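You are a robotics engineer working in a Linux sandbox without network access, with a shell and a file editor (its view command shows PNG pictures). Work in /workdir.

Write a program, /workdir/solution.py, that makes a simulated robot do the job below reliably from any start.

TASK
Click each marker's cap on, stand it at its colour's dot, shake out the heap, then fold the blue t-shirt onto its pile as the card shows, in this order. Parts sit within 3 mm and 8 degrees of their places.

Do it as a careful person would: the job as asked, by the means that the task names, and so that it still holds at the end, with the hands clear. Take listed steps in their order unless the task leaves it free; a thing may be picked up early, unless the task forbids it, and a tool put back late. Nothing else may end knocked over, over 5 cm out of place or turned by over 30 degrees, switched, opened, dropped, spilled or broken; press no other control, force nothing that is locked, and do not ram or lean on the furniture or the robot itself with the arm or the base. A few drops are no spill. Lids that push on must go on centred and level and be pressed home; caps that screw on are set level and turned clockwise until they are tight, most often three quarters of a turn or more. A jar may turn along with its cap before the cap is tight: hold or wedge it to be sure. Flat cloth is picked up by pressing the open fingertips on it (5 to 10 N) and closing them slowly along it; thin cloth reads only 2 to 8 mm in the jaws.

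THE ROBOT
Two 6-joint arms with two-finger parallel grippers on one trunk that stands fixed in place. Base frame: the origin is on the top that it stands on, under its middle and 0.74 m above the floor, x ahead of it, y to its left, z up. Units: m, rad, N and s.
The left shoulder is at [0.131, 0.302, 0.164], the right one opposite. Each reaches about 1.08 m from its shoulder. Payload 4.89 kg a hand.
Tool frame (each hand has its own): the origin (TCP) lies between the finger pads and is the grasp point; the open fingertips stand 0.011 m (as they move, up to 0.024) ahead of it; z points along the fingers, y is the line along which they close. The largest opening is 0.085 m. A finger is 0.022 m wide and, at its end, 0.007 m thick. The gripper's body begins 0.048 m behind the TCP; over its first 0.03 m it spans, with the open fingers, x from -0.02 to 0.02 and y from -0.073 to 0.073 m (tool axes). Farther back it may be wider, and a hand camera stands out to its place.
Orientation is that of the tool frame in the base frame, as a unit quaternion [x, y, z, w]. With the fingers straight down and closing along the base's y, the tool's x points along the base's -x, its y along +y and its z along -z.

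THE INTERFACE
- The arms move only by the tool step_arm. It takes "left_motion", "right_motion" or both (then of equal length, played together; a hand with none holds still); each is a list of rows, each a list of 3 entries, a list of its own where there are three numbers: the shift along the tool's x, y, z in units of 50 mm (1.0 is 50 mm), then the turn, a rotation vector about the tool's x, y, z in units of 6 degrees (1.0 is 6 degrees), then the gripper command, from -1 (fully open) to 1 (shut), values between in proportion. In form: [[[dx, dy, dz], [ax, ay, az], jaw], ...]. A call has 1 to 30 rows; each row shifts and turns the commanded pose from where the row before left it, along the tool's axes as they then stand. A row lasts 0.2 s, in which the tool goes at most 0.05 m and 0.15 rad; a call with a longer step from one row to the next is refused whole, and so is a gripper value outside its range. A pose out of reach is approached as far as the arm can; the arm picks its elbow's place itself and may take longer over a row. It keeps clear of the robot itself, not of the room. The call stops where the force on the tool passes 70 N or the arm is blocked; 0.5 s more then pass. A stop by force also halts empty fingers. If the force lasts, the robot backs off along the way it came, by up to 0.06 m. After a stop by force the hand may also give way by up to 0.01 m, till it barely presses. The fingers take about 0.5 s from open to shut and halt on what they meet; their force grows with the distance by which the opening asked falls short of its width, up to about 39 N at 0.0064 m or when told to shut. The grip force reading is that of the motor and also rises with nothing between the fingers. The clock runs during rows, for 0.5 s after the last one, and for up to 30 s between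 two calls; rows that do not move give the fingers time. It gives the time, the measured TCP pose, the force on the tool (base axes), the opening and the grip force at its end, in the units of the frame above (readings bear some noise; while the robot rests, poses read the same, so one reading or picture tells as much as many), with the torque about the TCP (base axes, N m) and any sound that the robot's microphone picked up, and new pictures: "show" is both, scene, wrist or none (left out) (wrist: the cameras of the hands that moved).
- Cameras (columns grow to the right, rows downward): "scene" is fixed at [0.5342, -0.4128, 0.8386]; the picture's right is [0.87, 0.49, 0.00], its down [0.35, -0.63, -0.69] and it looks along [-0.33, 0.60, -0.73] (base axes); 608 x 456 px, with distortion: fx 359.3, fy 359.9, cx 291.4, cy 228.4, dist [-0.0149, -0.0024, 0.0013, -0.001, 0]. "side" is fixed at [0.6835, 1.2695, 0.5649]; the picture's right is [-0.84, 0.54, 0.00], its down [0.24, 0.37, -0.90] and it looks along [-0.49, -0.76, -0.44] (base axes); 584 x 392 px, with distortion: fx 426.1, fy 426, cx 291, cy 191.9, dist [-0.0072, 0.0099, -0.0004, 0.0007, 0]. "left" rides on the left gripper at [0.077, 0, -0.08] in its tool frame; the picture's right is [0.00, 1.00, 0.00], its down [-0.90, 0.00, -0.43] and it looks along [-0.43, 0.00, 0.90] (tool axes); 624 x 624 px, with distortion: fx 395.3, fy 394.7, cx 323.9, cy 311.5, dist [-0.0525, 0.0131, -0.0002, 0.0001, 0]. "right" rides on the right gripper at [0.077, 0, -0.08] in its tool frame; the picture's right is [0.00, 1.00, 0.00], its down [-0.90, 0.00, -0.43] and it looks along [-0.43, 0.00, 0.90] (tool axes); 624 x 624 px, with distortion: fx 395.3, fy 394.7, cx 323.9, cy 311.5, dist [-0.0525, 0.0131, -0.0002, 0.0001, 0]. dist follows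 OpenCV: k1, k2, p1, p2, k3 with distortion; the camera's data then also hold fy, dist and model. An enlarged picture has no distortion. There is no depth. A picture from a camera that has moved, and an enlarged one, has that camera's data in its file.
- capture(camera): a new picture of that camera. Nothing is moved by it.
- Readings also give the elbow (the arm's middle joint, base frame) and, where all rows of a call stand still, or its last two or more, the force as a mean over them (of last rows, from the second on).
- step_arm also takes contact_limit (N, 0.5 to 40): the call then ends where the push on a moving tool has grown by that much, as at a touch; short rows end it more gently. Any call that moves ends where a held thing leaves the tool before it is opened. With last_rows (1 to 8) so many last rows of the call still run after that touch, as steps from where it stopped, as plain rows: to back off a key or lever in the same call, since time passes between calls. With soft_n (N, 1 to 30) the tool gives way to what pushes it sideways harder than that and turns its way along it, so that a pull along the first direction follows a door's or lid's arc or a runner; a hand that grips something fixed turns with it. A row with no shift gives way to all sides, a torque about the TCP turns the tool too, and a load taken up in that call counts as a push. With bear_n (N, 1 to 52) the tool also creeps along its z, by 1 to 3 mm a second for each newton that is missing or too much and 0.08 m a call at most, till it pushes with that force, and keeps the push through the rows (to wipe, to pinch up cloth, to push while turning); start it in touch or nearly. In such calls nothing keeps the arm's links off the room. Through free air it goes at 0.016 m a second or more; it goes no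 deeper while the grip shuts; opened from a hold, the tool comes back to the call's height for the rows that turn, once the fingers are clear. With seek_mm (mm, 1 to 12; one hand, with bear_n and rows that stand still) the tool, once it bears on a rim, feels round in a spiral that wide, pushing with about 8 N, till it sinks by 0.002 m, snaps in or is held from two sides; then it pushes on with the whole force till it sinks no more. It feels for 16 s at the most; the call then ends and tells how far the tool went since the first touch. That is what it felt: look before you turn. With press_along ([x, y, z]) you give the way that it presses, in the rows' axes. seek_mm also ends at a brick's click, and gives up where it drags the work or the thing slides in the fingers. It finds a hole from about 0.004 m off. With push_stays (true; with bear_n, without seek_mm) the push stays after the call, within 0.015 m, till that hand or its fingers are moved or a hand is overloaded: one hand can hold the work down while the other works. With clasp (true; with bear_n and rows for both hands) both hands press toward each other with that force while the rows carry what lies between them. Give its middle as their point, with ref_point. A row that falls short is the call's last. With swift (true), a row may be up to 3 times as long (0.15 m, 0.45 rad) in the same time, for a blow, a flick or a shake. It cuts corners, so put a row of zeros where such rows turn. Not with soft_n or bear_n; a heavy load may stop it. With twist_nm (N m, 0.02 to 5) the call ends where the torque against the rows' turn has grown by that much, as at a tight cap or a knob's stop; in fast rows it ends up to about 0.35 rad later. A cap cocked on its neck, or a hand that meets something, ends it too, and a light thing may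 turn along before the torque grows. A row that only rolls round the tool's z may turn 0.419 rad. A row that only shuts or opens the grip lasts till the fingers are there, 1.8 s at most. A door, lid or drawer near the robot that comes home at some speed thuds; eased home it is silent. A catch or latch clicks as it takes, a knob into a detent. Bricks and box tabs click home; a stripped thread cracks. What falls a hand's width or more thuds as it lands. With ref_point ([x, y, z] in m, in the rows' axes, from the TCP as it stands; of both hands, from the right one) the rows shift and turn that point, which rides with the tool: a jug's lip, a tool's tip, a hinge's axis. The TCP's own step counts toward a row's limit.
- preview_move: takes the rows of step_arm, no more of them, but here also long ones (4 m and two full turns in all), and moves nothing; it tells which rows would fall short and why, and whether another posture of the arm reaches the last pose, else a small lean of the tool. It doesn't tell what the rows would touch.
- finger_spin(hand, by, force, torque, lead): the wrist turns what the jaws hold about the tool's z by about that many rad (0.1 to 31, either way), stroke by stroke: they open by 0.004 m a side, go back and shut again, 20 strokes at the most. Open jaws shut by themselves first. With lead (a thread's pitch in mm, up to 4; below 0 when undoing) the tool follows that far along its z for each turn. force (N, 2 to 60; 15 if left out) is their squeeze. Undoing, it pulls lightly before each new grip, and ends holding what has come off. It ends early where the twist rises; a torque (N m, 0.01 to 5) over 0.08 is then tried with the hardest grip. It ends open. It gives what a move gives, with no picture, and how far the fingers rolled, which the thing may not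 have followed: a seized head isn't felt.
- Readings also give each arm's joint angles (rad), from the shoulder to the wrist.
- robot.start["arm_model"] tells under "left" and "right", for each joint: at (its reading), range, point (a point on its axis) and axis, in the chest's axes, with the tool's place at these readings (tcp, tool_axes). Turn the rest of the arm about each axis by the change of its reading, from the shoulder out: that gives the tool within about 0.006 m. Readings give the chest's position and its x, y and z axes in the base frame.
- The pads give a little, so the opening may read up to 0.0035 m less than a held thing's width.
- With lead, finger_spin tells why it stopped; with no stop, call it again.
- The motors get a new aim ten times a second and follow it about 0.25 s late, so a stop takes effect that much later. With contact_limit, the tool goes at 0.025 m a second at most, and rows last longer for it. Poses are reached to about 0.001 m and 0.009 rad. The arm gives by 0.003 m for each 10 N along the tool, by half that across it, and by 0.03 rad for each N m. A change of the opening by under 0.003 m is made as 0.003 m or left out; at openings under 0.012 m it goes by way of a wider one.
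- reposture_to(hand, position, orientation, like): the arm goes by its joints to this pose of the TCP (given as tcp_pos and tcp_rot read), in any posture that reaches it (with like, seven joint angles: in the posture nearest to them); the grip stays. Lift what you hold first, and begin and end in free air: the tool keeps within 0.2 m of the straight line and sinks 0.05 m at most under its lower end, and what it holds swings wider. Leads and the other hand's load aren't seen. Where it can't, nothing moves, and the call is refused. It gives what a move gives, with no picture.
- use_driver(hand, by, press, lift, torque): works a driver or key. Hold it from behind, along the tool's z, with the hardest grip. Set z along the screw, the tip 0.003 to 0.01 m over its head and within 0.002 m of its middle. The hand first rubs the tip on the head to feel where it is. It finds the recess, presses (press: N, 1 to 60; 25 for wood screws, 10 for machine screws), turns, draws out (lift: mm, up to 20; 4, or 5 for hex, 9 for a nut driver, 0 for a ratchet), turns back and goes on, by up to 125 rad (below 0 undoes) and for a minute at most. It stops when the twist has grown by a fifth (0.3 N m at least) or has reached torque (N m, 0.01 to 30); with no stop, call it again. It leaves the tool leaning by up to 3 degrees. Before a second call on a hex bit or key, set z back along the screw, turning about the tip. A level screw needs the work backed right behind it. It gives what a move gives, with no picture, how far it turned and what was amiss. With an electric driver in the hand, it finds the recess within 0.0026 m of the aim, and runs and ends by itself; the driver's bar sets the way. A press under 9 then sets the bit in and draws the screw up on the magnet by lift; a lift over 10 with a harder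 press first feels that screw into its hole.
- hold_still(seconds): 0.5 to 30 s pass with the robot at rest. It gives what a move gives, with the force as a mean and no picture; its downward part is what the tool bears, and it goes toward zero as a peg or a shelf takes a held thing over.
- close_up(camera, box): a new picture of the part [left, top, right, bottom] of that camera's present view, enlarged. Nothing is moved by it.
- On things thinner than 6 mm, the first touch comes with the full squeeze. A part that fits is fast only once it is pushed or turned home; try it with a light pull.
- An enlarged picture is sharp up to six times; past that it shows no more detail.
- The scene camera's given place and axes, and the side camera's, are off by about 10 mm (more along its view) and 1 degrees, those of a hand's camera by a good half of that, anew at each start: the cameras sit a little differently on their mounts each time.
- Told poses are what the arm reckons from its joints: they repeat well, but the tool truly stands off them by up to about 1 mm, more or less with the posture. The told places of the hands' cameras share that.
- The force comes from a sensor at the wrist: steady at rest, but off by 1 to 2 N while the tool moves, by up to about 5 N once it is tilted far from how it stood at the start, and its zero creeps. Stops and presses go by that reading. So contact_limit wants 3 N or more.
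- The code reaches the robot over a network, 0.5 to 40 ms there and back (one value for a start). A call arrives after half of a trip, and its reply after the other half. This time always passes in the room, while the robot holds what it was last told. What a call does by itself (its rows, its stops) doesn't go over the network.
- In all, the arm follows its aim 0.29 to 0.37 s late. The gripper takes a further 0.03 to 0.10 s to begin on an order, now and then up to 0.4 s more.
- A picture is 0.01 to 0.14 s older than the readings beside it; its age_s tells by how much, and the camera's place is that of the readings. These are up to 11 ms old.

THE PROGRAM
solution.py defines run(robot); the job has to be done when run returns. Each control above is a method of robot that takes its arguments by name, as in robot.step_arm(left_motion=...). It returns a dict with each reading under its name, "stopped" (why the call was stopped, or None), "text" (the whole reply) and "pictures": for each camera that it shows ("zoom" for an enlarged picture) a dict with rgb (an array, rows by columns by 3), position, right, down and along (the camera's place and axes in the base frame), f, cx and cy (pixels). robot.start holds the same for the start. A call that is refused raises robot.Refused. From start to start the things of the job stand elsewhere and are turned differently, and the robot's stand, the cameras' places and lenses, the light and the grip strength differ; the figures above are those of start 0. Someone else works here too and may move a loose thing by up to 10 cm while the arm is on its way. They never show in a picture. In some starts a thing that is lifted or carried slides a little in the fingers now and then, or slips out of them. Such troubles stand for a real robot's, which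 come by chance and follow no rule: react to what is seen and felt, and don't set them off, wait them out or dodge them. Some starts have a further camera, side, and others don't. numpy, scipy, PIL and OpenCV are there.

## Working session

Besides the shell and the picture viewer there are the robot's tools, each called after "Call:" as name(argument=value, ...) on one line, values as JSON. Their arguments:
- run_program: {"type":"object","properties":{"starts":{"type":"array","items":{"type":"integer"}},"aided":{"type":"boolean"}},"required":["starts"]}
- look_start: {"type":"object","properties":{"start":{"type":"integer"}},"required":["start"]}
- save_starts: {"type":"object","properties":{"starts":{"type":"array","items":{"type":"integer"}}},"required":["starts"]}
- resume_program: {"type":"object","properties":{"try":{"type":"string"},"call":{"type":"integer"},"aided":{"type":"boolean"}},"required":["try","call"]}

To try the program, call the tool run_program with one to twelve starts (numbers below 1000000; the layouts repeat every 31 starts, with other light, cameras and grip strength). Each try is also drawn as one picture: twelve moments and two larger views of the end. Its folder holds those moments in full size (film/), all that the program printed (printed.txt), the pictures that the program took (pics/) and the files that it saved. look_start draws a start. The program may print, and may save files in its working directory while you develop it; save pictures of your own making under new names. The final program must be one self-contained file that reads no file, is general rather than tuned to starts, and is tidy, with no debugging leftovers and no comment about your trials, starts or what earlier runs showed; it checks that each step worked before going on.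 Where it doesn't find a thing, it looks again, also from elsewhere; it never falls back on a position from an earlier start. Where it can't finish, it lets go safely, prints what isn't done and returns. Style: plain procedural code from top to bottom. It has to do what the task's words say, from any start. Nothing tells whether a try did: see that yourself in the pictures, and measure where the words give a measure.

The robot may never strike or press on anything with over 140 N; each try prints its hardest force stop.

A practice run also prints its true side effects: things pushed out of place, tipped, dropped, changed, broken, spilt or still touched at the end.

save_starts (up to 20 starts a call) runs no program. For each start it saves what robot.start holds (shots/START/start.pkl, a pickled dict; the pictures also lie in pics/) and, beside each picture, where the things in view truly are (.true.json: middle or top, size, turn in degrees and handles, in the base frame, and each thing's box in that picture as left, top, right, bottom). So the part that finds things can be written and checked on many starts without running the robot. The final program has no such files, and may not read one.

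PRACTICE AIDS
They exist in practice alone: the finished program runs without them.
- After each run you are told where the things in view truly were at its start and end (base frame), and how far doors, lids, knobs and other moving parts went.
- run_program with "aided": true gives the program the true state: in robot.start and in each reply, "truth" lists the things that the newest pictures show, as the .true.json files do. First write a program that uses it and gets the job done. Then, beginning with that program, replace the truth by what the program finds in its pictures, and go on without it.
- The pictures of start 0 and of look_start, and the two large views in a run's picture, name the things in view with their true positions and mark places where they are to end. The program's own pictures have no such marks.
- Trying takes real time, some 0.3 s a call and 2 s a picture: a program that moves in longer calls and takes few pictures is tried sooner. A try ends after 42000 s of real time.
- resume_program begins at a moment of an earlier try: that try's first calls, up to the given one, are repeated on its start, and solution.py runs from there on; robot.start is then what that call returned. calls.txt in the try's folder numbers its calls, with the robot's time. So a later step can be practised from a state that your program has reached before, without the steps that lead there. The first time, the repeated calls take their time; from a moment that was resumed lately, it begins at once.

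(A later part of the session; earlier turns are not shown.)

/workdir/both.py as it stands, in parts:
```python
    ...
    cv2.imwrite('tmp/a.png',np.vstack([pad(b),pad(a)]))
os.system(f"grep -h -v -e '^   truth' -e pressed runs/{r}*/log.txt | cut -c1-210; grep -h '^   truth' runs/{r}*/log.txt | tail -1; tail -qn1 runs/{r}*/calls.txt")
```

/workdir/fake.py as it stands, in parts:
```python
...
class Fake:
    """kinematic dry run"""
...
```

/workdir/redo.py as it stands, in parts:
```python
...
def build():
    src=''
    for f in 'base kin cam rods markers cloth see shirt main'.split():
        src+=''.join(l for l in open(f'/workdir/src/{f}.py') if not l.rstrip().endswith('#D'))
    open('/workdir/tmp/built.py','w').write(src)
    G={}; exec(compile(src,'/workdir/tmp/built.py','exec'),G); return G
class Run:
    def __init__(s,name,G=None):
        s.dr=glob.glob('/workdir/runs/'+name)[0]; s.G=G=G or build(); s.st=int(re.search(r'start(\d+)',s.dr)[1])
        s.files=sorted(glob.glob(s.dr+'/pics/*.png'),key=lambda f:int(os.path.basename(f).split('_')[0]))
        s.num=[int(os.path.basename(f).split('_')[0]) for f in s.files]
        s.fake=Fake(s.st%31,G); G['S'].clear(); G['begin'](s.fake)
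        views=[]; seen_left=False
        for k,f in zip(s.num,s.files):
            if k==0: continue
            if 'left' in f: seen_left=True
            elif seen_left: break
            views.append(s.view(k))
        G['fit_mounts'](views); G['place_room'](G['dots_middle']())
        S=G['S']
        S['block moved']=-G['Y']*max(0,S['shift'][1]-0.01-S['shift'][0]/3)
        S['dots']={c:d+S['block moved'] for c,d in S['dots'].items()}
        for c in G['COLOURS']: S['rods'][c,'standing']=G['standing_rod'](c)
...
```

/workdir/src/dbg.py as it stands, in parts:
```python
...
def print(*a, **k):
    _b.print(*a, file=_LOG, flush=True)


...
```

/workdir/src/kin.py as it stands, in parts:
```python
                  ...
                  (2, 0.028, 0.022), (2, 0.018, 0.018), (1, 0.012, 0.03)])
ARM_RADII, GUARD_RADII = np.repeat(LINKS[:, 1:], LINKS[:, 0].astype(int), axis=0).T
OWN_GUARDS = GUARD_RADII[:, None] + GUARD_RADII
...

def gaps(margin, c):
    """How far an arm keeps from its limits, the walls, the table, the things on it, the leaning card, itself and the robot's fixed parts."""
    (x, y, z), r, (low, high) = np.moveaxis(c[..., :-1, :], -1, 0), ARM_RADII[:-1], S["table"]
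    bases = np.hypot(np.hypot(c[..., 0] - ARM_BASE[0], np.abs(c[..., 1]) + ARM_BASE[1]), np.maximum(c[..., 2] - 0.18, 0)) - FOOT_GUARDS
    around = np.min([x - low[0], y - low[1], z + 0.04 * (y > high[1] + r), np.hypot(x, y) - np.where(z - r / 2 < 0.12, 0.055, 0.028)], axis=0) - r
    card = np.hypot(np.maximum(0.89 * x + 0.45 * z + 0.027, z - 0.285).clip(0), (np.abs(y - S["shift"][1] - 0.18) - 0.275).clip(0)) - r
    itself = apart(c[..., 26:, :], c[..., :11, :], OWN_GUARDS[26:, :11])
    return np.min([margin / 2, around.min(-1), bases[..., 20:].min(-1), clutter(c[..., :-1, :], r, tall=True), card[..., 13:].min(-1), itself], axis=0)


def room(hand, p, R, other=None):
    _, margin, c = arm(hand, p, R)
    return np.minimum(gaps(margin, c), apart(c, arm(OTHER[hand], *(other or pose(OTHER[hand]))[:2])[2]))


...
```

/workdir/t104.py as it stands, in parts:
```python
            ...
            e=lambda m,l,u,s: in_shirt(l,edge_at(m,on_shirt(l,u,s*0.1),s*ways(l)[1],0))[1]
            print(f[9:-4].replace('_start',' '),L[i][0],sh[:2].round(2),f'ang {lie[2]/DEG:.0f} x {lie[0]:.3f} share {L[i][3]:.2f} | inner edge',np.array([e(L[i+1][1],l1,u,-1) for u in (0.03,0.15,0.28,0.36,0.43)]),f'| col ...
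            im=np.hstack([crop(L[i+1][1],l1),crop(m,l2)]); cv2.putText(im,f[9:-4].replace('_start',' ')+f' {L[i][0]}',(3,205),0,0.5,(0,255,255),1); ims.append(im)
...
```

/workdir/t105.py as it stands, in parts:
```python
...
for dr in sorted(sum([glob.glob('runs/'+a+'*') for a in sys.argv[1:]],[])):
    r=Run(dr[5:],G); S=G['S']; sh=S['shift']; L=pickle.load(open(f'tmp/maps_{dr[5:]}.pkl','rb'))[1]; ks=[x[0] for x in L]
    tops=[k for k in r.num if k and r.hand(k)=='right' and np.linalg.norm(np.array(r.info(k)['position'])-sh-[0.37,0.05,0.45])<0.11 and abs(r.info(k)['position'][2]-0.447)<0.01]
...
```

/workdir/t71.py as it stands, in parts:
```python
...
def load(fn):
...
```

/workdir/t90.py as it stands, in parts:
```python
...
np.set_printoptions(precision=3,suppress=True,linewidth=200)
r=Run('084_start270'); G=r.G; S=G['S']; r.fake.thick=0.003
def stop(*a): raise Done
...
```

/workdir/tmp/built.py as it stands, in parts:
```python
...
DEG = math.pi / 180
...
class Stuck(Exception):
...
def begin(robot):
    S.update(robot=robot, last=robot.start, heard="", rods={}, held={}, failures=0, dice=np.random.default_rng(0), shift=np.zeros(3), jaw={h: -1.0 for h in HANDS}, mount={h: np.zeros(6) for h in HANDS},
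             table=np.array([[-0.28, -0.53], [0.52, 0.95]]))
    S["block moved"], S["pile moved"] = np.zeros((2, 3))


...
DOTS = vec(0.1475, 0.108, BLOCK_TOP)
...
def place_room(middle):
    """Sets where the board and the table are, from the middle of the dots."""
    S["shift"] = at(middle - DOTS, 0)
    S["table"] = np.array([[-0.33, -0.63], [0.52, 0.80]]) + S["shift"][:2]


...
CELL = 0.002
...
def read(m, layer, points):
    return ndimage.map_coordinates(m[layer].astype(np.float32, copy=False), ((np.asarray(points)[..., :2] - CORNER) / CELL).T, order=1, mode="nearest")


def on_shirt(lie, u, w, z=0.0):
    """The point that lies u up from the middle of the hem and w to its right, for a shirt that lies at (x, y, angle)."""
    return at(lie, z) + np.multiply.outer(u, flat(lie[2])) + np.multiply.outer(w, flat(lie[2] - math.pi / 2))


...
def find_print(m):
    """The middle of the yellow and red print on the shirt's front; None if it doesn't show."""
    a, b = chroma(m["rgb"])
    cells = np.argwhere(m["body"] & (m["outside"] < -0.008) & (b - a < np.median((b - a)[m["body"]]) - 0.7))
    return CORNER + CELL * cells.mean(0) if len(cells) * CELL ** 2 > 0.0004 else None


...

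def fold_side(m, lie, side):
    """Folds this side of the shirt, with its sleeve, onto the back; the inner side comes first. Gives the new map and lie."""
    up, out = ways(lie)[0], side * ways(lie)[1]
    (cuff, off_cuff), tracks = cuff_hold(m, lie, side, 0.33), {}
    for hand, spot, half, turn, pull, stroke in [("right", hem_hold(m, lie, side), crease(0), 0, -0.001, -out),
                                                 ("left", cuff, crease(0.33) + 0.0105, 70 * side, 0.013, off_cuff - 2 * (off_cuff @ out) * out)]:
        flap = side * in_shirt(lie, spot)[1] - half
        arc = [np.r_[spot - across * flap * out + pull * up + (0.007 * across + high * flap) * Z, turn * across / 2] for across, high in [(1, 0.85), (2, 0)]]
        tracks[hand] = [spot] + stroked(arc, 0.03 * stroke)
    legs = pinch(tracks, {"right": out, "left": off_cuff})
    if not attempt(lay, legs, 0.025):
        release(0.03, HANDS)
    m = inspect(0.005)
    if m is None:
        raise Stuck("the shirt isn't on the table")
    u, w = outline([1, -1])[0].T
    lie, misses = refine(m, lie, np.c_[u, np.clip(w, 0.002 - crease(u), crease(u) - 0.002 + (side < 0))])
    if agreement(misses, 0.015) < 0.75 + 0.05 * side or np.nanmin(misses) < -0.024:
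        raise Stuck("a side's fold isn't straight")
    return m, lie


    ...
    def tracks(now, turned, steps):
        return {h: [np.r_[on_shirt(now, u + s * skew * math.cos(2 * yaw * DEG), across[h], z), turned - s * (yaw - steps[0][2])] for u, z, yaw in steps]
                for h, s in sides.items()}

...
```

View /workdir/tmp/a.png

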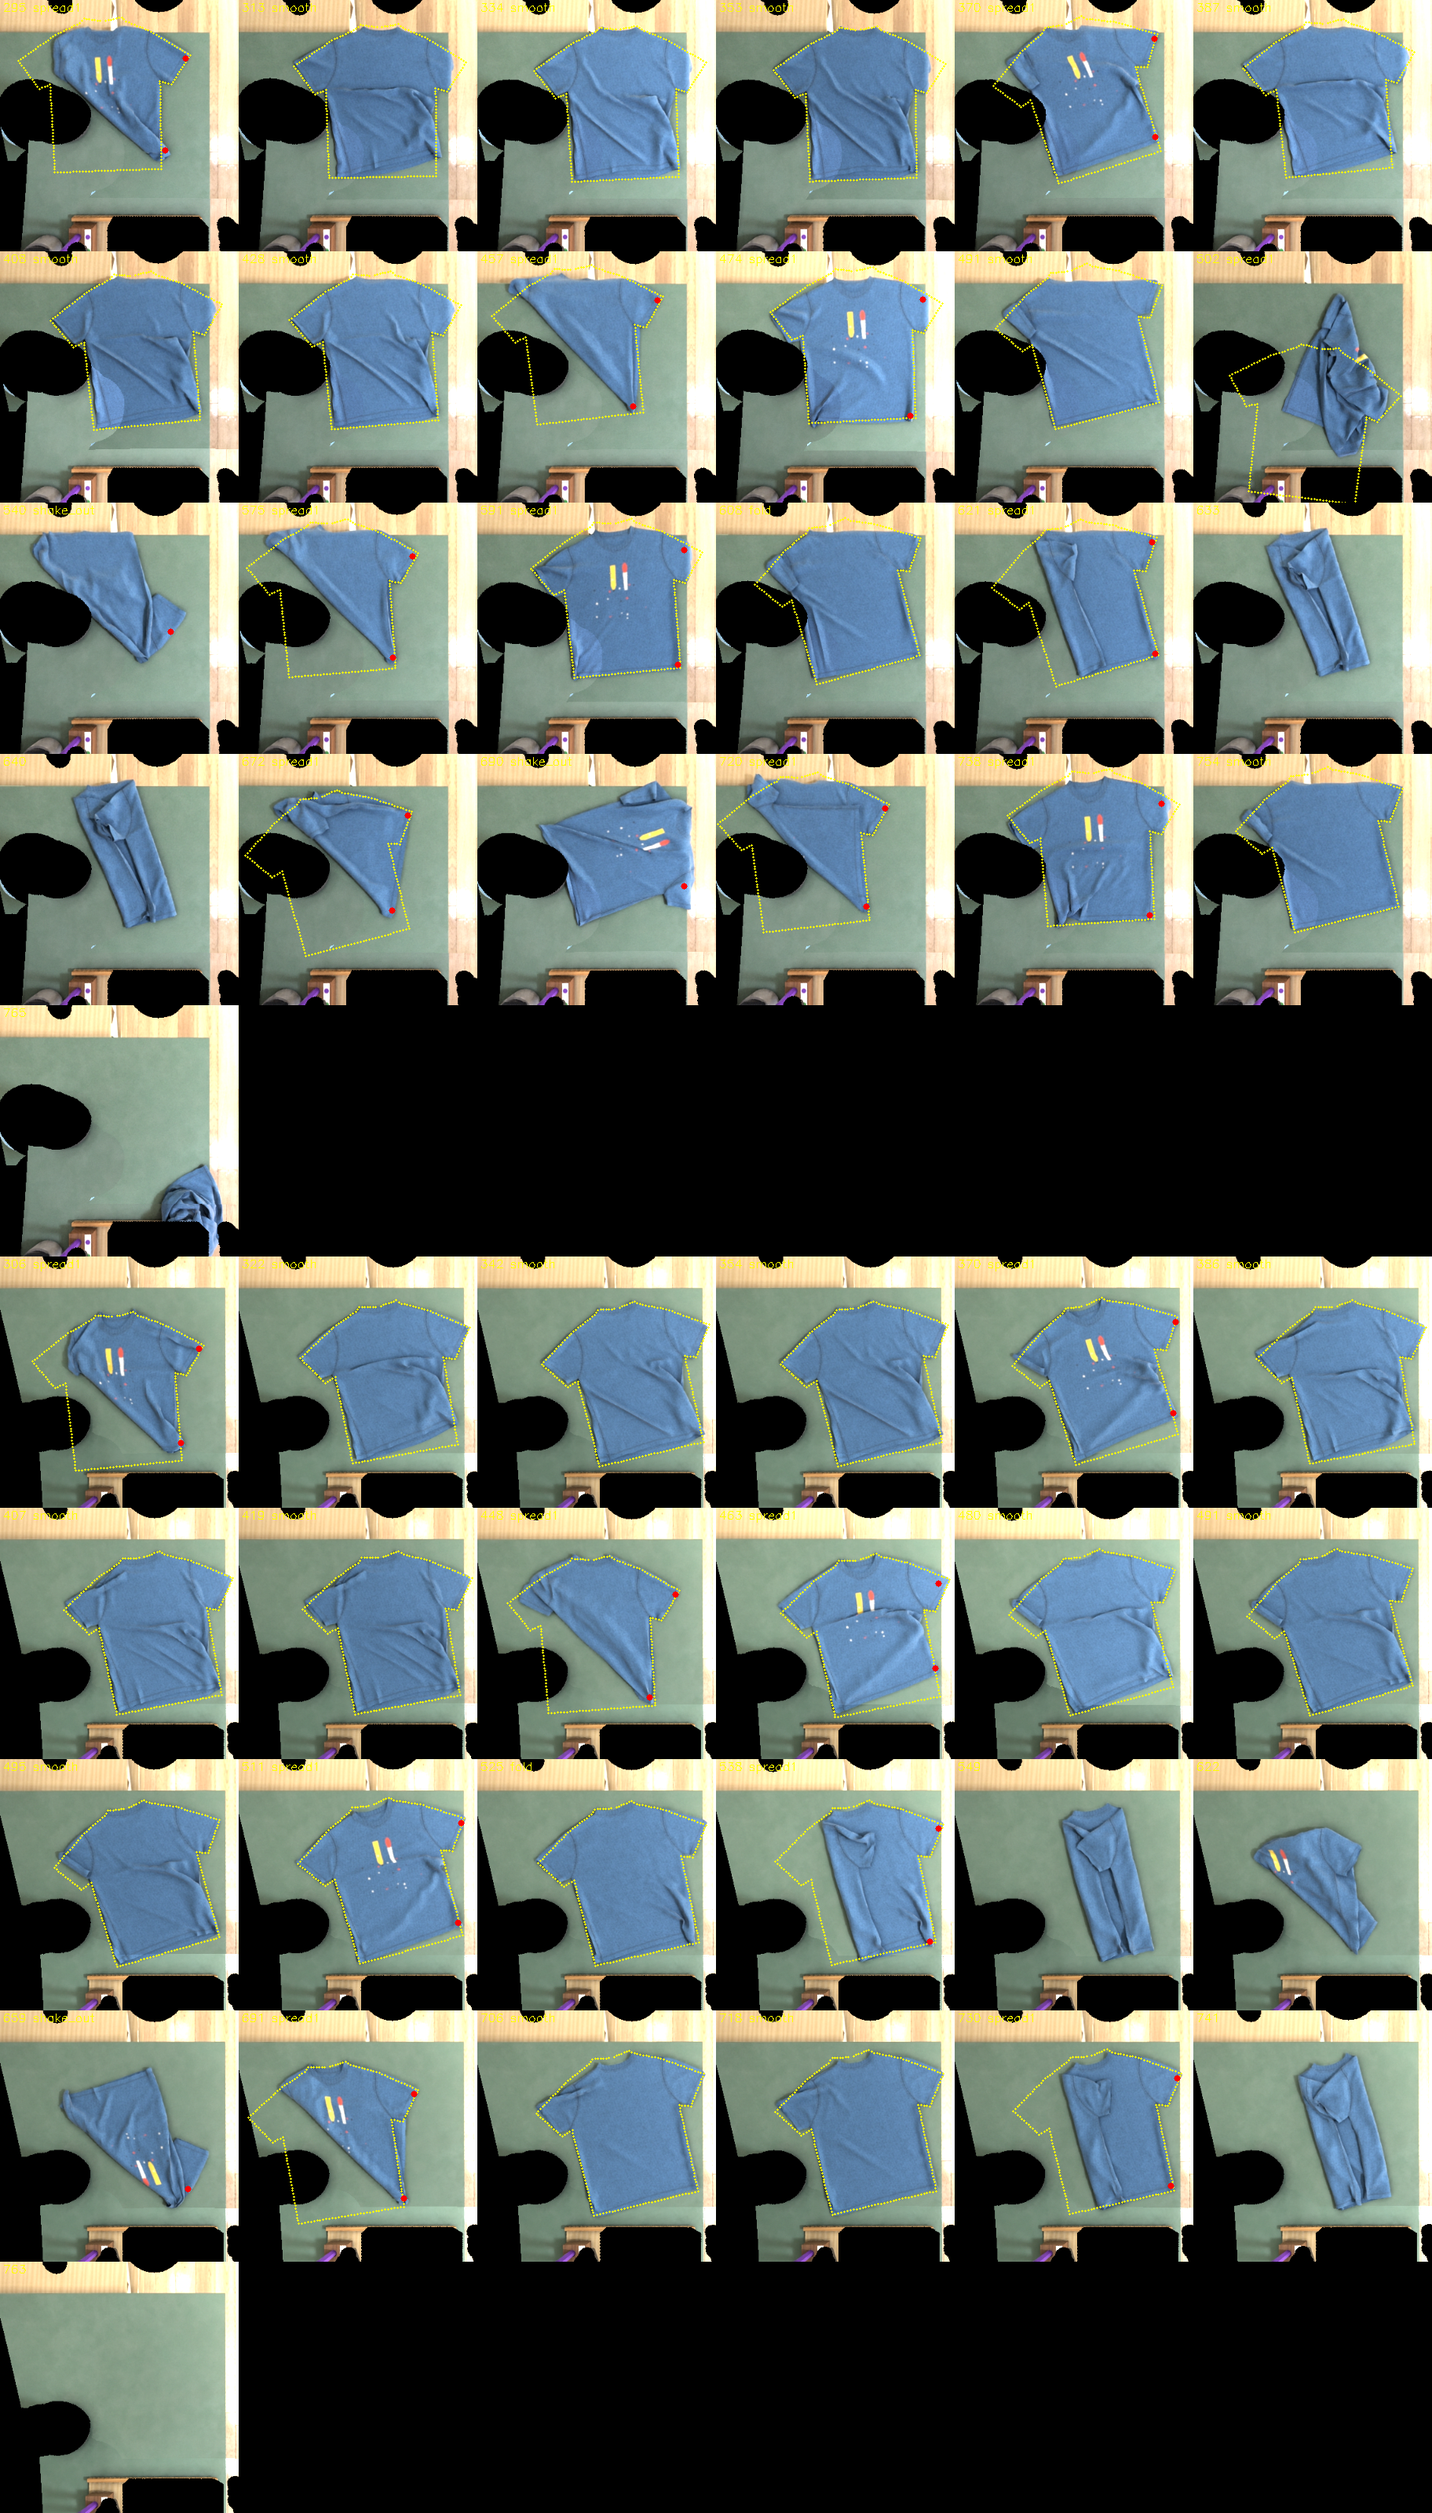

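```bash
cd /workdir && cat > t106.py <<'EOF'
"""calls between inspections"""
from redo import *
import pickle
np.set_printoptions(precision=3,suppress=True,linewidth=250)
G=build(); globals().update({k:v for k,v in G.items() if k[0]!='_'}); begin(Fake(0,G))
for f in sorted(sum([glob.glob('tmp/maps_'+a+'*') for a in sys.argv[1:]],[])):
    sh,L=pickle.load(open(f,'rb')); place_room(DOTS+sh); dr='runs/'+f[9:-4]
    calls=[l.split() for l in open(dr+'/calls.txt')]; caps=[i for i,c in enumerate(calls) if c[3]=='capture']
    nums=sorted(int(os.path.basename(x).split('_')[0]) for x in glob.glob(dr+'/pics/*.png')); nums=[n for n in nums if n]
    assert len(nums)==len(caps),(len(nums),len(caps))
    for a,b in zip(L,L[1:]):
        i,j=caps[nums.index(a[0])+1],caps[nums.index(b[0])]
        d=np.diff([float(c[1]) for c in calls[i:j]])
        if nums.index(b[0])-nums.index(a[0])==2 and (find_print(a[1]) is None)!=(find_print(b[1]) is None) and len(b[1]['points'])*CELL**2>0.135:
            m,lie=b[1],b[2]
            short=[float(np.maximum(read(m,'outside',on_shirt(lie,[0,0.455],np.array([0.14,0.115])*s)),0).sum()) for s in (-1,1)]
            print(f[9:-4].replace('_start',' '),a[0],calls[i][0],sh[:2].round(2),f"area {len(a[1]['points'])*CELL**2:.3f}>{len(m['points'])*CELL**2:.3f} sh {b[3]:.2f} short",np.array(short),f'ang {lie[2]/DEG:.0f}',' '.join(f'{x:.1f}' for x in d[-9:]))
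EOF
python t106.py 084 089
```

```text
084 248 294 256 [-0. -0.] area 0.114>0.177 sh 0.95 short [0.011 0.003] ang 99 1.3 1.2 7.3 3.3 2.1 2.7 5.5 2.3 3.0
084 251 396 349 [0.05 0.05] area 0.115>0.177 sh 0.92 short [0.017 0.001] ang 100 1.2 1.3 6.8 3.3 3.5 2.7 6.1 2.0 3.1
084 252 386 343 [-0.   0.1] area 0.119>0.173 sh 0.82 short [0.009 0.024] ang 98 1.3 2.7 4.5 2.6 2.5 6.7 1.3 3.2 3.9
084 254 313 274 [0. 0.] area 0.113>0.168 sh 0.82 short [0.017 0.007] ang 94 1.3 1.3 6.7 4.5 3.4 2.7 5.5 2.3 3.3
084 256 313 275 [-0.   0.1] area 0.113>0.179 sh 0.95 short [0.005 0.004] ang 101 1.1 3.6 3.6 2.8 2.3 6.6 1.8 3.1 3.9
084 258 342 301 [0.  0.1] area 0.098>0.162 sh 0.66 short [0.023 0.006] ang 92 1.3 8.1 4.2 3.7 2.5 6.7 1.3 2.5 4.8
084 258 382 339 [0.  0.1] area 0.164>0.164 sh 0.00 short [0.044 0.012] ang 105 1.4 1.3 7.2 3.2 1.3 2.5 6.7 2.4 3.9
084 258 399 354 [0.  0.1] area 0.164>0.176 sh 0.91 short [0.007 0.006] ang 102 1.3 1.3 2.9 3.1 1.2 2.5 6.7 2.3 4.0
084 259 298 259 [0.  0.1] area 0.100>0.176 sh 0.92 short [0.014 0.007] ang 102 1.2 2.3 5.3 3.4 2.3 6.8 1.8 2.5 3.7
084 260 302 262 [0.05 0.05] area 0.109>0.180 sh 0.99 short [0.003 0.003] ang 103 1.3 1.2 2.1 3.6 2.1 2.5 6.2 2.1 3.1
084 262 300 261 [-0.  -0.1] area 0.107>0.158 sh 0.57 short [0.03  0.047] ang 89 1.3 6.6 3.5 2.2 2.8 5.5 2.1 3.1 3.7
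084 262 608 551 [-0.  -0.1] area 0.102>0.165 sh 0.00 short [0.023 0.024] ang 98 1.3 6.7 3.5 3.1 2.7 5.5 2.1 3.1 3.8
084 262 625 568 [-0.  -0.1] area 0.165>0.161 sh 0.74 short [0.014 0.031] ang 100 1.3 2.5 3.3 2.1 2.8 5.5 2.2 3.1 3.9
084 262 681 622 [-0.  -0.1] area 0.160>0.159 sh 0.00 short [0.025 0.059] ang 94 1.3 6.7 3.1 1.1 2.9 5.5 2.1 3.0 4.0
084 264 322 283 [-0.  0.] area 0.121>0.174 sh 0.87 short [0.005 0.021] ang 100 1.2 1.3 3.0 3.2 3.2 2.9 5.5 2.2 3.2
084 270 358 315 [-0.   0.1] area 0.110>0.175 sh 0.85 short [0.016 0.009] ang 100 1.3 2.7 4.1 2.2 2.5 6.7 1.1 2.3 3.9
084 270 403 358 [-0.   0.1] area 0.175>0.177 sh 0.00 short [0.01  0.004] ang 104 1.2 1.3 2.3 3.0 1.4 2.4 6.7 2.3 3.9
084 270 419 373 [-0.   0.1] area 0.177>0.180 sh 0.98 short [0.009 0.003] ang 101 1.3 1.3 2.5 3.1 1.3 2.6 6.7 2.3 3.9
084 270 479 430 [-0.   0.1] area 0.113>0.168 sh 0.00 short [0.024 0.027] ang 101 1.3 6.9 3.2 2.3 2.3 6.7 1.1 2.3 3.9
084 270 498 448 [-0.   0.1] area 0.168>0.181 sh 0.96 short [0.005 0.006] ang 105 1.3 1.3 6.5 2.9 3.1 2.3 6.7 2.3 3.9
084 270 528 476 [-0.   0.1] area 0.181>0.181 sh 0.00 short [0.01 0.  ] ang 101 1.3 1.3 2.1 2.9 1.3 2.2 6.8 2.3 3.9
084 270 543 491 [-0.   0.1] area 0.181>0.181 sh 0.90 short [0.004 0.003] ang 108 1.3 1.2 2.3 2.5 1.3 2.3 6.7 2.4 3.9
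089 280 320 281 [-0. -0.] area 0.116>0.174 sh 0.86 short [0.004 0.028] ang 100 1.3 1.3 6.9 2.9 3.2 2.8 5.5 2.3 3.1
089 281 306 266 [0.05 0.05] area 0.108>0.168 sh 0.75 short [0.003 0.05 ] ang 100 1.3 1.3 2.4 3.1 4.6 2.6 6.1 2.1 3.0
089 281 354 311 [0.05 0.05] area 0.171>0.164 sh 0.00 short [0.006 0.051] ang 105 1.2 2.3 3.6 3.2 2.7 5.7 2.2 2.7 3.2
089 281 370 326 [0.05 0.05] area 0.164>0.169 sh 0.76 short [0.016 0.03 ] ang 101 1.2 2.5 3.1 3.3 2.8 5.6 2.1 2.7 3.2
089 281 448 400 [0.05 0.05] area 0.118>0.166 sh 0.00 short [0.005 0.06 ] ang 100 1.2 1.3 7.1 3.5 2.2 2.8 6.3 2.1 3.1
089 281 463 414 [0.05 0.05] area 0.166>0.169 sh 0.73 short [0.002 0.034] ang 105 1.2 2.5 3.1 6.0 2.5 5.7 2.0 2.7 3.1
089 281 495 444 [0.05 0.05] area 0.172>0.172 sh 0.00 short [0.009 0.03 ] ang 105 1.3 2.2 3.1 1.5 3.4 5.7 2.1 2.7 3.2
089 281 511 459 [0.05 0.05] area 0.172>0.178 sh 0.97 short [0.005 0.004] ang 103 1.2 1.3 2.5 3.1 2.1 2.6 5.8 2.2 3.3
089 281 691 632 [0.05 0.05] area 0.099>0.174 sh 0.83 short [0.023 0.008] ang 103 1.3 1.3 2.2 3.5 3.3 2.6 6.1 3.0 3.2
089 284 310 271 [-0. -0.] area 0.117>0.177 sh 0.97 short [0.002 0.01 ] ang 101 1.3 1.2 2.5 4.0 3.0 2.7 5.5 2.3 3.1
089 286 292 255 [0. 0.] area 0.105>0.176 sh 0.96 short [0.011 0.004] ang 99 1.3 1.3 7.9 4.2 3.2 2.8 5.5 2.3 3.1
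089 288 330 291 [0.  0.1] area 0.111>0.169 sh 0.73 short [0.021 0.021] ang 95 1.3 6.6 4.5 3.4 2.3 6.8 1.0 2.7 4.0
089 288 374 333 [0.  0.1] area 0.173>0.168 sh 0.00 short [0.025 0.021] ang 106 1.3 1.2 7.1 3.1 2.5 2.3 6.6 2.8 4.1
089 288 391 348 [0.  0.1] area 0.168>0.177 sh 0.92 short [0.01  0.011] ang 100 1.2 1.3 6.6 3.1 2.0 2.5 6.7 2.7 4.1
089 288 537 487 [0.  0.1] area 0.163>0.176 sh 0.00 short [0.012 0.009] ang 107 1.4 1.2 2.3 3.0 2.3 2.2 6.7 2.5 4.5
089 288 552 501 [0.  0.1] area 0.176>0.176 sh 0.90 short [0.007 0.01 ] ang 102 1.3 1.2 2.5 3.9 2.1 2.2 6.7 2.4 3.9
089 292 295 256 [ 0.  -0.1] area 0.104>0.165 sh 0.73 short [0.006 0.045] ang 91 1.3 2.5 3.2 3.9 3.2 5.5 2.1 3.2 3.6
089 292 353 309 [ 0.  -0.1] area 0.169>0.154 sh 0.00 short [0.007 0.059] ang 106 1.3 6.7 2.9 2.4 3.1 5.7 2.1 3.1 4.0
089 292 370 325 [ 0.  -0.1] area 0.154>0.166 sh 0.74 short [0.006 0.044] ang 95 1.3 2.1 3.1 2.6 3.1 5.5 2.1 3.0 3.8
089 292 457 407 [ 0.  -0.1] area 0.099>0.171 sh 0.00 short [0.016 0.005] ang 94 1.4 2.2 3.9 2.4 3.2 5.5 2.1 4.7 3.8
089 292 474 423 [ 0.  -0.1] area 0.171>0.161 sh 0.90 short [0.01  0.044] ang 105 1.3 2.1 3.2 1.3 2.9 5.5 2.1 3.1 3.9
089 292 575 519 [ 0.  -0.1] area 0.096>0.171 sh 0.00 short [0.023 0.006] ang 96 1.3 2.4 3.3 2.8 3.2 5.5 2.1 3.0 3.7
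089 292 591 535 [ 0.  -0.1] area 0.171>0.161 sh 0.92 short [0.017 0.032] ang 106 1.3 7.1 2.5 1.3 3.0 5.5 2.1 3.0 3.9
089 292 672 613 [ 0.  -0.1] area 0.088>0.143 sh 0.00 short [0.101 0.084] ang 97 2.3 3.4 2.4 0.9 3.0 5.5 2.1 3.0 4.3
089 292 720 659 [ 0.  -0.1] area 0.099>0.165 sh 0.00 short [0.032 0.008] ang 99 1.3 6.9 3.3 3.3 3.2 5.6 2.1 3.1 3.8
089 292 738 676 [ 0.  -0.1] area 0.165>0.164 sh 0.97 short [0.009 0.039] ang 104 1.3 6.7 3.1 1.4 3.0 5.6 2.3 3.2 3.9
089 294 467 420 [-0.  0.] area 0.102>0.177 sh 0.95 short [0.01  0.003] ang 100 1.3 1.2 2.1 3.7 2.7 2.8 5.5 2.3 3.0
089 296 311 272 [-0. -0.] area 0.106>0.173 sh 0.86 short [0.014 0.019] ang 102 1.2 1.2 6.8 4.3 5.7 3.5 5.4 3.1 3.1
089 298 330 288 [-0.   0.1] area 0.106>0.179 sh 0.96 short [0.005 0.003] ang 105 1.3 4.7 4.1 2.1 2.3 6.7 1.1 2.7 4.3
089 302 374 330 [-0.   0.1] area 0.107>0.180 sh 0.96 short [0.006 0.002] ang 101 1.2 7.2 4.2 2.0 2.2 6.6 1.0 2.6 3.6
089 302 624 567 [-0.   0.1] area 0.163>0.159 sh 0.00 short [0.014 0.058] ang 105 1.2 1.2 7.0 3.2 3.1 2.3 7.4 2.4 3.8
089 302 641 583 [-0.   0.1] area 0.159>0.161 sh 0.69 short [0.03  0.052] ang 98 1.2 6.8 2.9 4.4 2.4 6.6 0.9 2.6 4.0
089 302 733 672 [-0.   0.1] area 0.107>0.164 sh 0.00 short [0.028 0.02 ] ang 95 1.1 6.6 3.0 3.6 2.2 6.5 1.0 2.8 4.2
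089 302 750 689 [-0.   0.1] area 0.164>0.179 sh 0.91 short [0.012 0.007] ang 109 1.2 1.2 6.6 3.0 2.8 2.3 7.4 2.6 4.2
089 308 318 280 [-0.   -0.05] area 0.103>0.169 sh 0.80 short [0.029 0.007] ang 93 1.3 2.2 4.3 2.8 2.9 5.6 3.1 4.8 3.3
089 308 527 477 [-0.   -0.05] area 0.104>0.170 sh 0.00 short [0.013 0.022] ang 97 1.4 2.1 3.4 3.0 3.1 5.5 2.4 4.8 3.2
089 308 545 494 [-0.   -0.05] area 0.170>0.166 sh 0.84 short [0.004 0.035] ang 106 1.3 7.1 2.9 2.8 2.9 5.5 2.2 4.8 3.2
089 308 585 533 [-0.   -0.05] area 0.154>0.173 sh 0.00 short [0.008 0.03 ] ang 99 1.3 2.5 3.3 1.6 2.9 5.6 3.1 4.7 3.3
089 308 602 549 [-0.   -0.05] area 0.173>0.172 sh 0.90 short [0.002 0.025] ang 105 1.3 2.7 3.9 2.8 2.8 5.5 2.2 4.8 3.1
089 308 682 626 [-0.   -0.05] area 0.081>0.161 sh 0.00 short [0.021 0.049] ang 98 1.3 2.7 3.1 4.8 3.0 5.6 2.1 4.9 3.2
089 308 700 643 [-0.   -0.05] area 0.161>0.164 sh 0.68 short [0.008 0.033] ang 100 1.4 2.7 2.9 4.4 3.2 5.5 3.1 5.1 3.1
089 308 741 683 [-0.   -0.05] area 0.168>0.169 sh 0.00 short [0.01  0.028] ang 98 1.3 2.3 3.0 2.2 3.2 5.6 2.1 4.8 3.1
089 308 757 699 [-0.   -0.05] area 0.169>0.170 sh 0.88 short [0.004 0.024] ang 103 1.3 3.0 2.9 3.0 3.0 5.5 2.1 4.9 3.1
089 331 312 273 [ 0.  -0.1] area 0.097>0.164 sh 0.77 short [0.021 0.013] ang 91 1.2 7.1 3.7 3.5 3.1 5.4 2.2 3.0 3.7
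```

```bash
cd /workdir && diff src/kin_v5.py src/kin.py | head -20; cat > t107.py <<'EOF'
from redo import *
import pickle
np.set_printoptions(precision=3,suppress=True,linewidth=250)
G=build(); G0=build(); src=open('src/kin_v5.py').read(); exec(src[src.index('def gaps'):src.index('def room')],G0)
for name,k in [('089_start288',407),('089_start288',567),('089_start302',395),('089_start302',766),('089_start298',348),('084_start252',417),('084_start256',333),('084_start258',416),('084_start259',319),('084_start270',435),('084_start270',514),('084_start270',559),('089_start280',348),('089_start296',351),('089_start281',525),('089_start331',348),('089_start308',357)]:
    sh,L=pickle.load(open(f'tmp/maps_{name}.pkl','rb')); _,m,lie,*_=[x for x in L if x[0]==k][0]
    for g in (G0,G):
        f=Fake(0,g); f.thick=0.003; g['S'].clear(); g['begin'](f); g['place_room'](g['DOTS']+sh)
        def pinch(tracks,closing,*a):
            legs=g['plan']({h:[t[0]+0.07*g['Z']]+t for h,t in tracks.items()},closing)
            first=math.atan2(closing['left'][1],closing['left'][0])*57.3+90; o=[]
            for leg in legs[1:]:
                R=leg[-1]['left'][1]; o.append(f"({(math.atan2(-R[0,1],R[1,1])*57.3+180-first+180)%360-180:.0f},{math.asin(R[2,0])*57.3:.0f})")
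            c=g['arm']('left',*legs[1][-1]['left'])[2][:-1]; x,y,z=c.T
            card=np.hypot(np.maximum(0.89*x+0.45*z+0.027,z-0.285).clip(0),(np.abs(y-sh[1]-0.18)-0.275).clip(0))-g['ARM_RADII'][:-1]
            print(name,k,tracks['left'][0][:2],f'first {first:.0f}',*o,f'card {card[13:].min():.3f}',c[13+card[13:].argmin()]); raise Done
        g['pinch']=pinch
        try: g['fold_side'](m,lie,-1)
        except Done: pass
EOF
python t107.py
```

```text
88c88
<     """How far an arm keeps from its limits, the walls, the table, the things on it, itself and the robot's fixed parts."""
---
>     """How far an arm keeps from its limits, the walls, the table, the things on it, the leaning card, itself and the robot's fixed parts."""
91a92
>     card = np.hypot(np.maximum(0.89 * x + 0.45 * z + 0.027, z - 0.285).clip(0), (np.abs(y - S["shift"][1] - 0.18) - 0.275).clip(0)) - r
93c94
<     return np.min([margin / 2, around.min(-1), bases[..., 20:].min(-1), clutter(c[..., :-1, :], r, tall=True), itself], axis=0)
---
>     return np.min([margin / 2, around.min(-1), bases[..., 20:].min(-1), clutter(c[..., :-1, :], r, tall=True), card[..., 13:].min(-1), itself], axis=0)
157a159,169
> def edge_away(hand):
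>     """Eases a hand that is hemmed in a little way toward more room, along a line that the robot allows."""
>     p, R = pose(hand)
>     if leeway(hand, [(p, R)], None)[0] < 0.02:
>         lines = [line((p, R), (p - 0.04 * tool(heading, tilt)[:, 2], R), 8) for tilt in (20, 45, 70, 90) for heading in range(0, 360, 30)]
>         for path in sorted(lines, key=lambda path: -leeway(hand, path, None).mean())[:24]:
>             motion = {hand + "_motion": rows_of(hand, path)}
>             if "fall short" not in call("preview_move", **motion)["text"]:
>                 return call("step_arm", **motion, contact_limit=6)
089_start288 407 [0.006 0.652] first -45 (40,45) (25,45) (30,58) (30,58) (50,58) card -0.043 [-0.158  0.518  0.264]
089_start288 407 [0.006 0.652] first -45 (20,15) (25,45) (30,58) (30,58) (50,58) card 0.046 [-0.024  0.606  0.076]
089_start288 567 [-0.001  0.671] first -43 (20,45) (25,58) (50,58) (50,45) (50,58) card -0.019 [-0.161  0.578  0.301]
089_start288 567 [-0.001  0.671] first -43 (20,15) (25,58) (50,58) (50,45) (50,58) card 0.048 [-0.068  0.527  0.284]
089_start302 395 [0.036 0.662] first -44 (40,58) (25,58) (-10,58) (-30,58) (-50,58) card -0.048 [-0.185  0.534  0.233]
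089_start302 395 [0.036 0.662] first -44 (20,30) (25,58) (-10,58) (-30,58) (-50,58) card 0.022 [-0.097  0.551  0.284]
089_start302 766 [-0.011  0.639] first -36 (20,30) (25,58) (30,58) (30,58) (50,58) card 0.006 [-0.116  0.512  0.285]
089_start302 766 [-0.011  0.639] first -36 (40,30) (25,58) (30,58) (30,58) (50,58) card 0.020 [-0.035  0.582  0.071]
089_start298 348 [0.03  0.652] first -40 (40,45) (25,58) (-30,58) (-50,58) (-50,58) card -0.020 [-0.132  0.504  0.263]
089_start298 348 [0.03  0.652] first -40 (40,30) (25,58) (-30,58) (-50,58) (-50,58) card 0.038 [-0.078  0.491  0.281]
084_start252 417 [0.035 0.664] first -47 (20,45) (25,58) (30,58) (30,58) (50,58) card -0.005 [-0.156  0.595  0.265]
084_start252 417 [0.035 0.664] first -47 (20,30) (25,58) (30,58) (30,58) (50,58) card 0.020 [-0.1    0.561  0.284]
084_start256 333 [0.012 0.656] first -44 (40,45) (25,58) (50,58) (30,58) (50,58) card -0.039 [-0.154  0.52   0.264]
084_start256 333 [0.012 0.656] first -44 (40,30) (25,58) (50,58) (30,58) (50,58) card 0.022 [-0.097  0.504  0.282]
084_start258 416 [0.018 0.657] first -43 (40,58) (25,58) (30,58) (30,58) (50,58) card -0.048 [-0.178  0.519  0.272]
084_start258 416 [0.018 0.657] first -43 (60,30) (25,58) (30,58) (30,58) (50,58) card 0.031 [-0.111  0.617  0.257]
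084_start259 319 [0.037 0.659] first -43 (40,58) (25,58) (-10,58) (-30,58) (-50,58) card -0.048 [-0.183  0.53   0.233]
084_start259 319 [0.037 0.659] first -43 (20,30) (25,58) (-10,58) (-30,58) (-50,58) card 0.024 [-0.095  0.548  0.284]
084_start270 435 [0.026 0.654] first -43 (40,58) (25,58) (30,58) (30,58) (50,58) card -0.048 [-0.172  0.518  0.272]
084_start270 435 [0.026 0.654] first -43 (20,30) (25,58) (30,58) (30,58) (50,58) card 0.020 [-0.1    0.543  0.284]
084_start270 514 [0.019 0.655] first -40 (20,45) (25,58) (-30,58) (-50,58) (-70,58) card -0.036 [-0.164  0.565  0.265]
084_start270 514 [0.019 0.655] first -40 (20,30) (25,58) (-30,58) (-50,58) (-70,58) card 0.016 [-0.105  0.537  0.284]
084_start270 559 [0.022 0.662] first -37 (40,45) (25,45) (-30,45) (-50,45) (-50,45) card -0.026 [-0.139  0.506  0.263]
084_start270 559 [0.022 0.662] first -37 (20,30) (25,45) (-30,45) (-50,45) (-50,45) card 0.016 [-0.104  0.538  0.283]
089_start280 348 [0.026 0.6  ] first -45 (0,45) (-15,45) (-50,45) (-70,45) (-90,45) card 0.080 [-0.133  0.578  0.266]
089_start280 348 [0.026 0.6  ] first -45 (0,45) (-15,45) (-50,45) (-70,45) (-90,45) card 0.080 [-0.133  0.578  0.266]
089_start296 351 [0.025 0.603] first -43 (0,45) (-15,45) (-50,45) (-70,45) (-90,45) card 0.078 [-0.114  0.564  0.302]
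089_start296 351 [0.025 0.603] first -43 (0,45) (-15,45) (-50,45) (-70,45) (-90,45) card 0.078 [-0.114  0.564  0.302]
089_start281 525 [0.074 0.598] first -42 (0,45) (-15,45) (-70,45) (-70,45) (-70,45) card 0.042 [-0.101  0.572  0.266]
089_start281 525 [0.074 0.598] first -42 (0,45) (-15,45) (-70,45) (-70,45) (-70,45) card 0.042 [-0.101  0.572  0.266]
089_start331 348 [0.044 0.588] first -57 (0,45) (-35,45) (-30,45) (-30,45) (-10,45) card 0.191 [-0.067  0.562  0.337]
089_start331 348 [0.044 0.588] first -57 (0,45) (-35,45) (-30,45) (-30,45) (-10,45) card 0.191 [-0.067  0.562  0.337]
089_start308 357 [0.057 0.588] first -52 (0,45) (-15,45) (-50,45) (-70,45) (-70,45) card 0.142 [-0.08   0.571  0.302]
089_start308 357 [0.057 0.588] first -52 (0,45) (-15,45) (-50,45) (-70,45) (-70,45) card 0.142 [-0.08   0.571  0.302]
```

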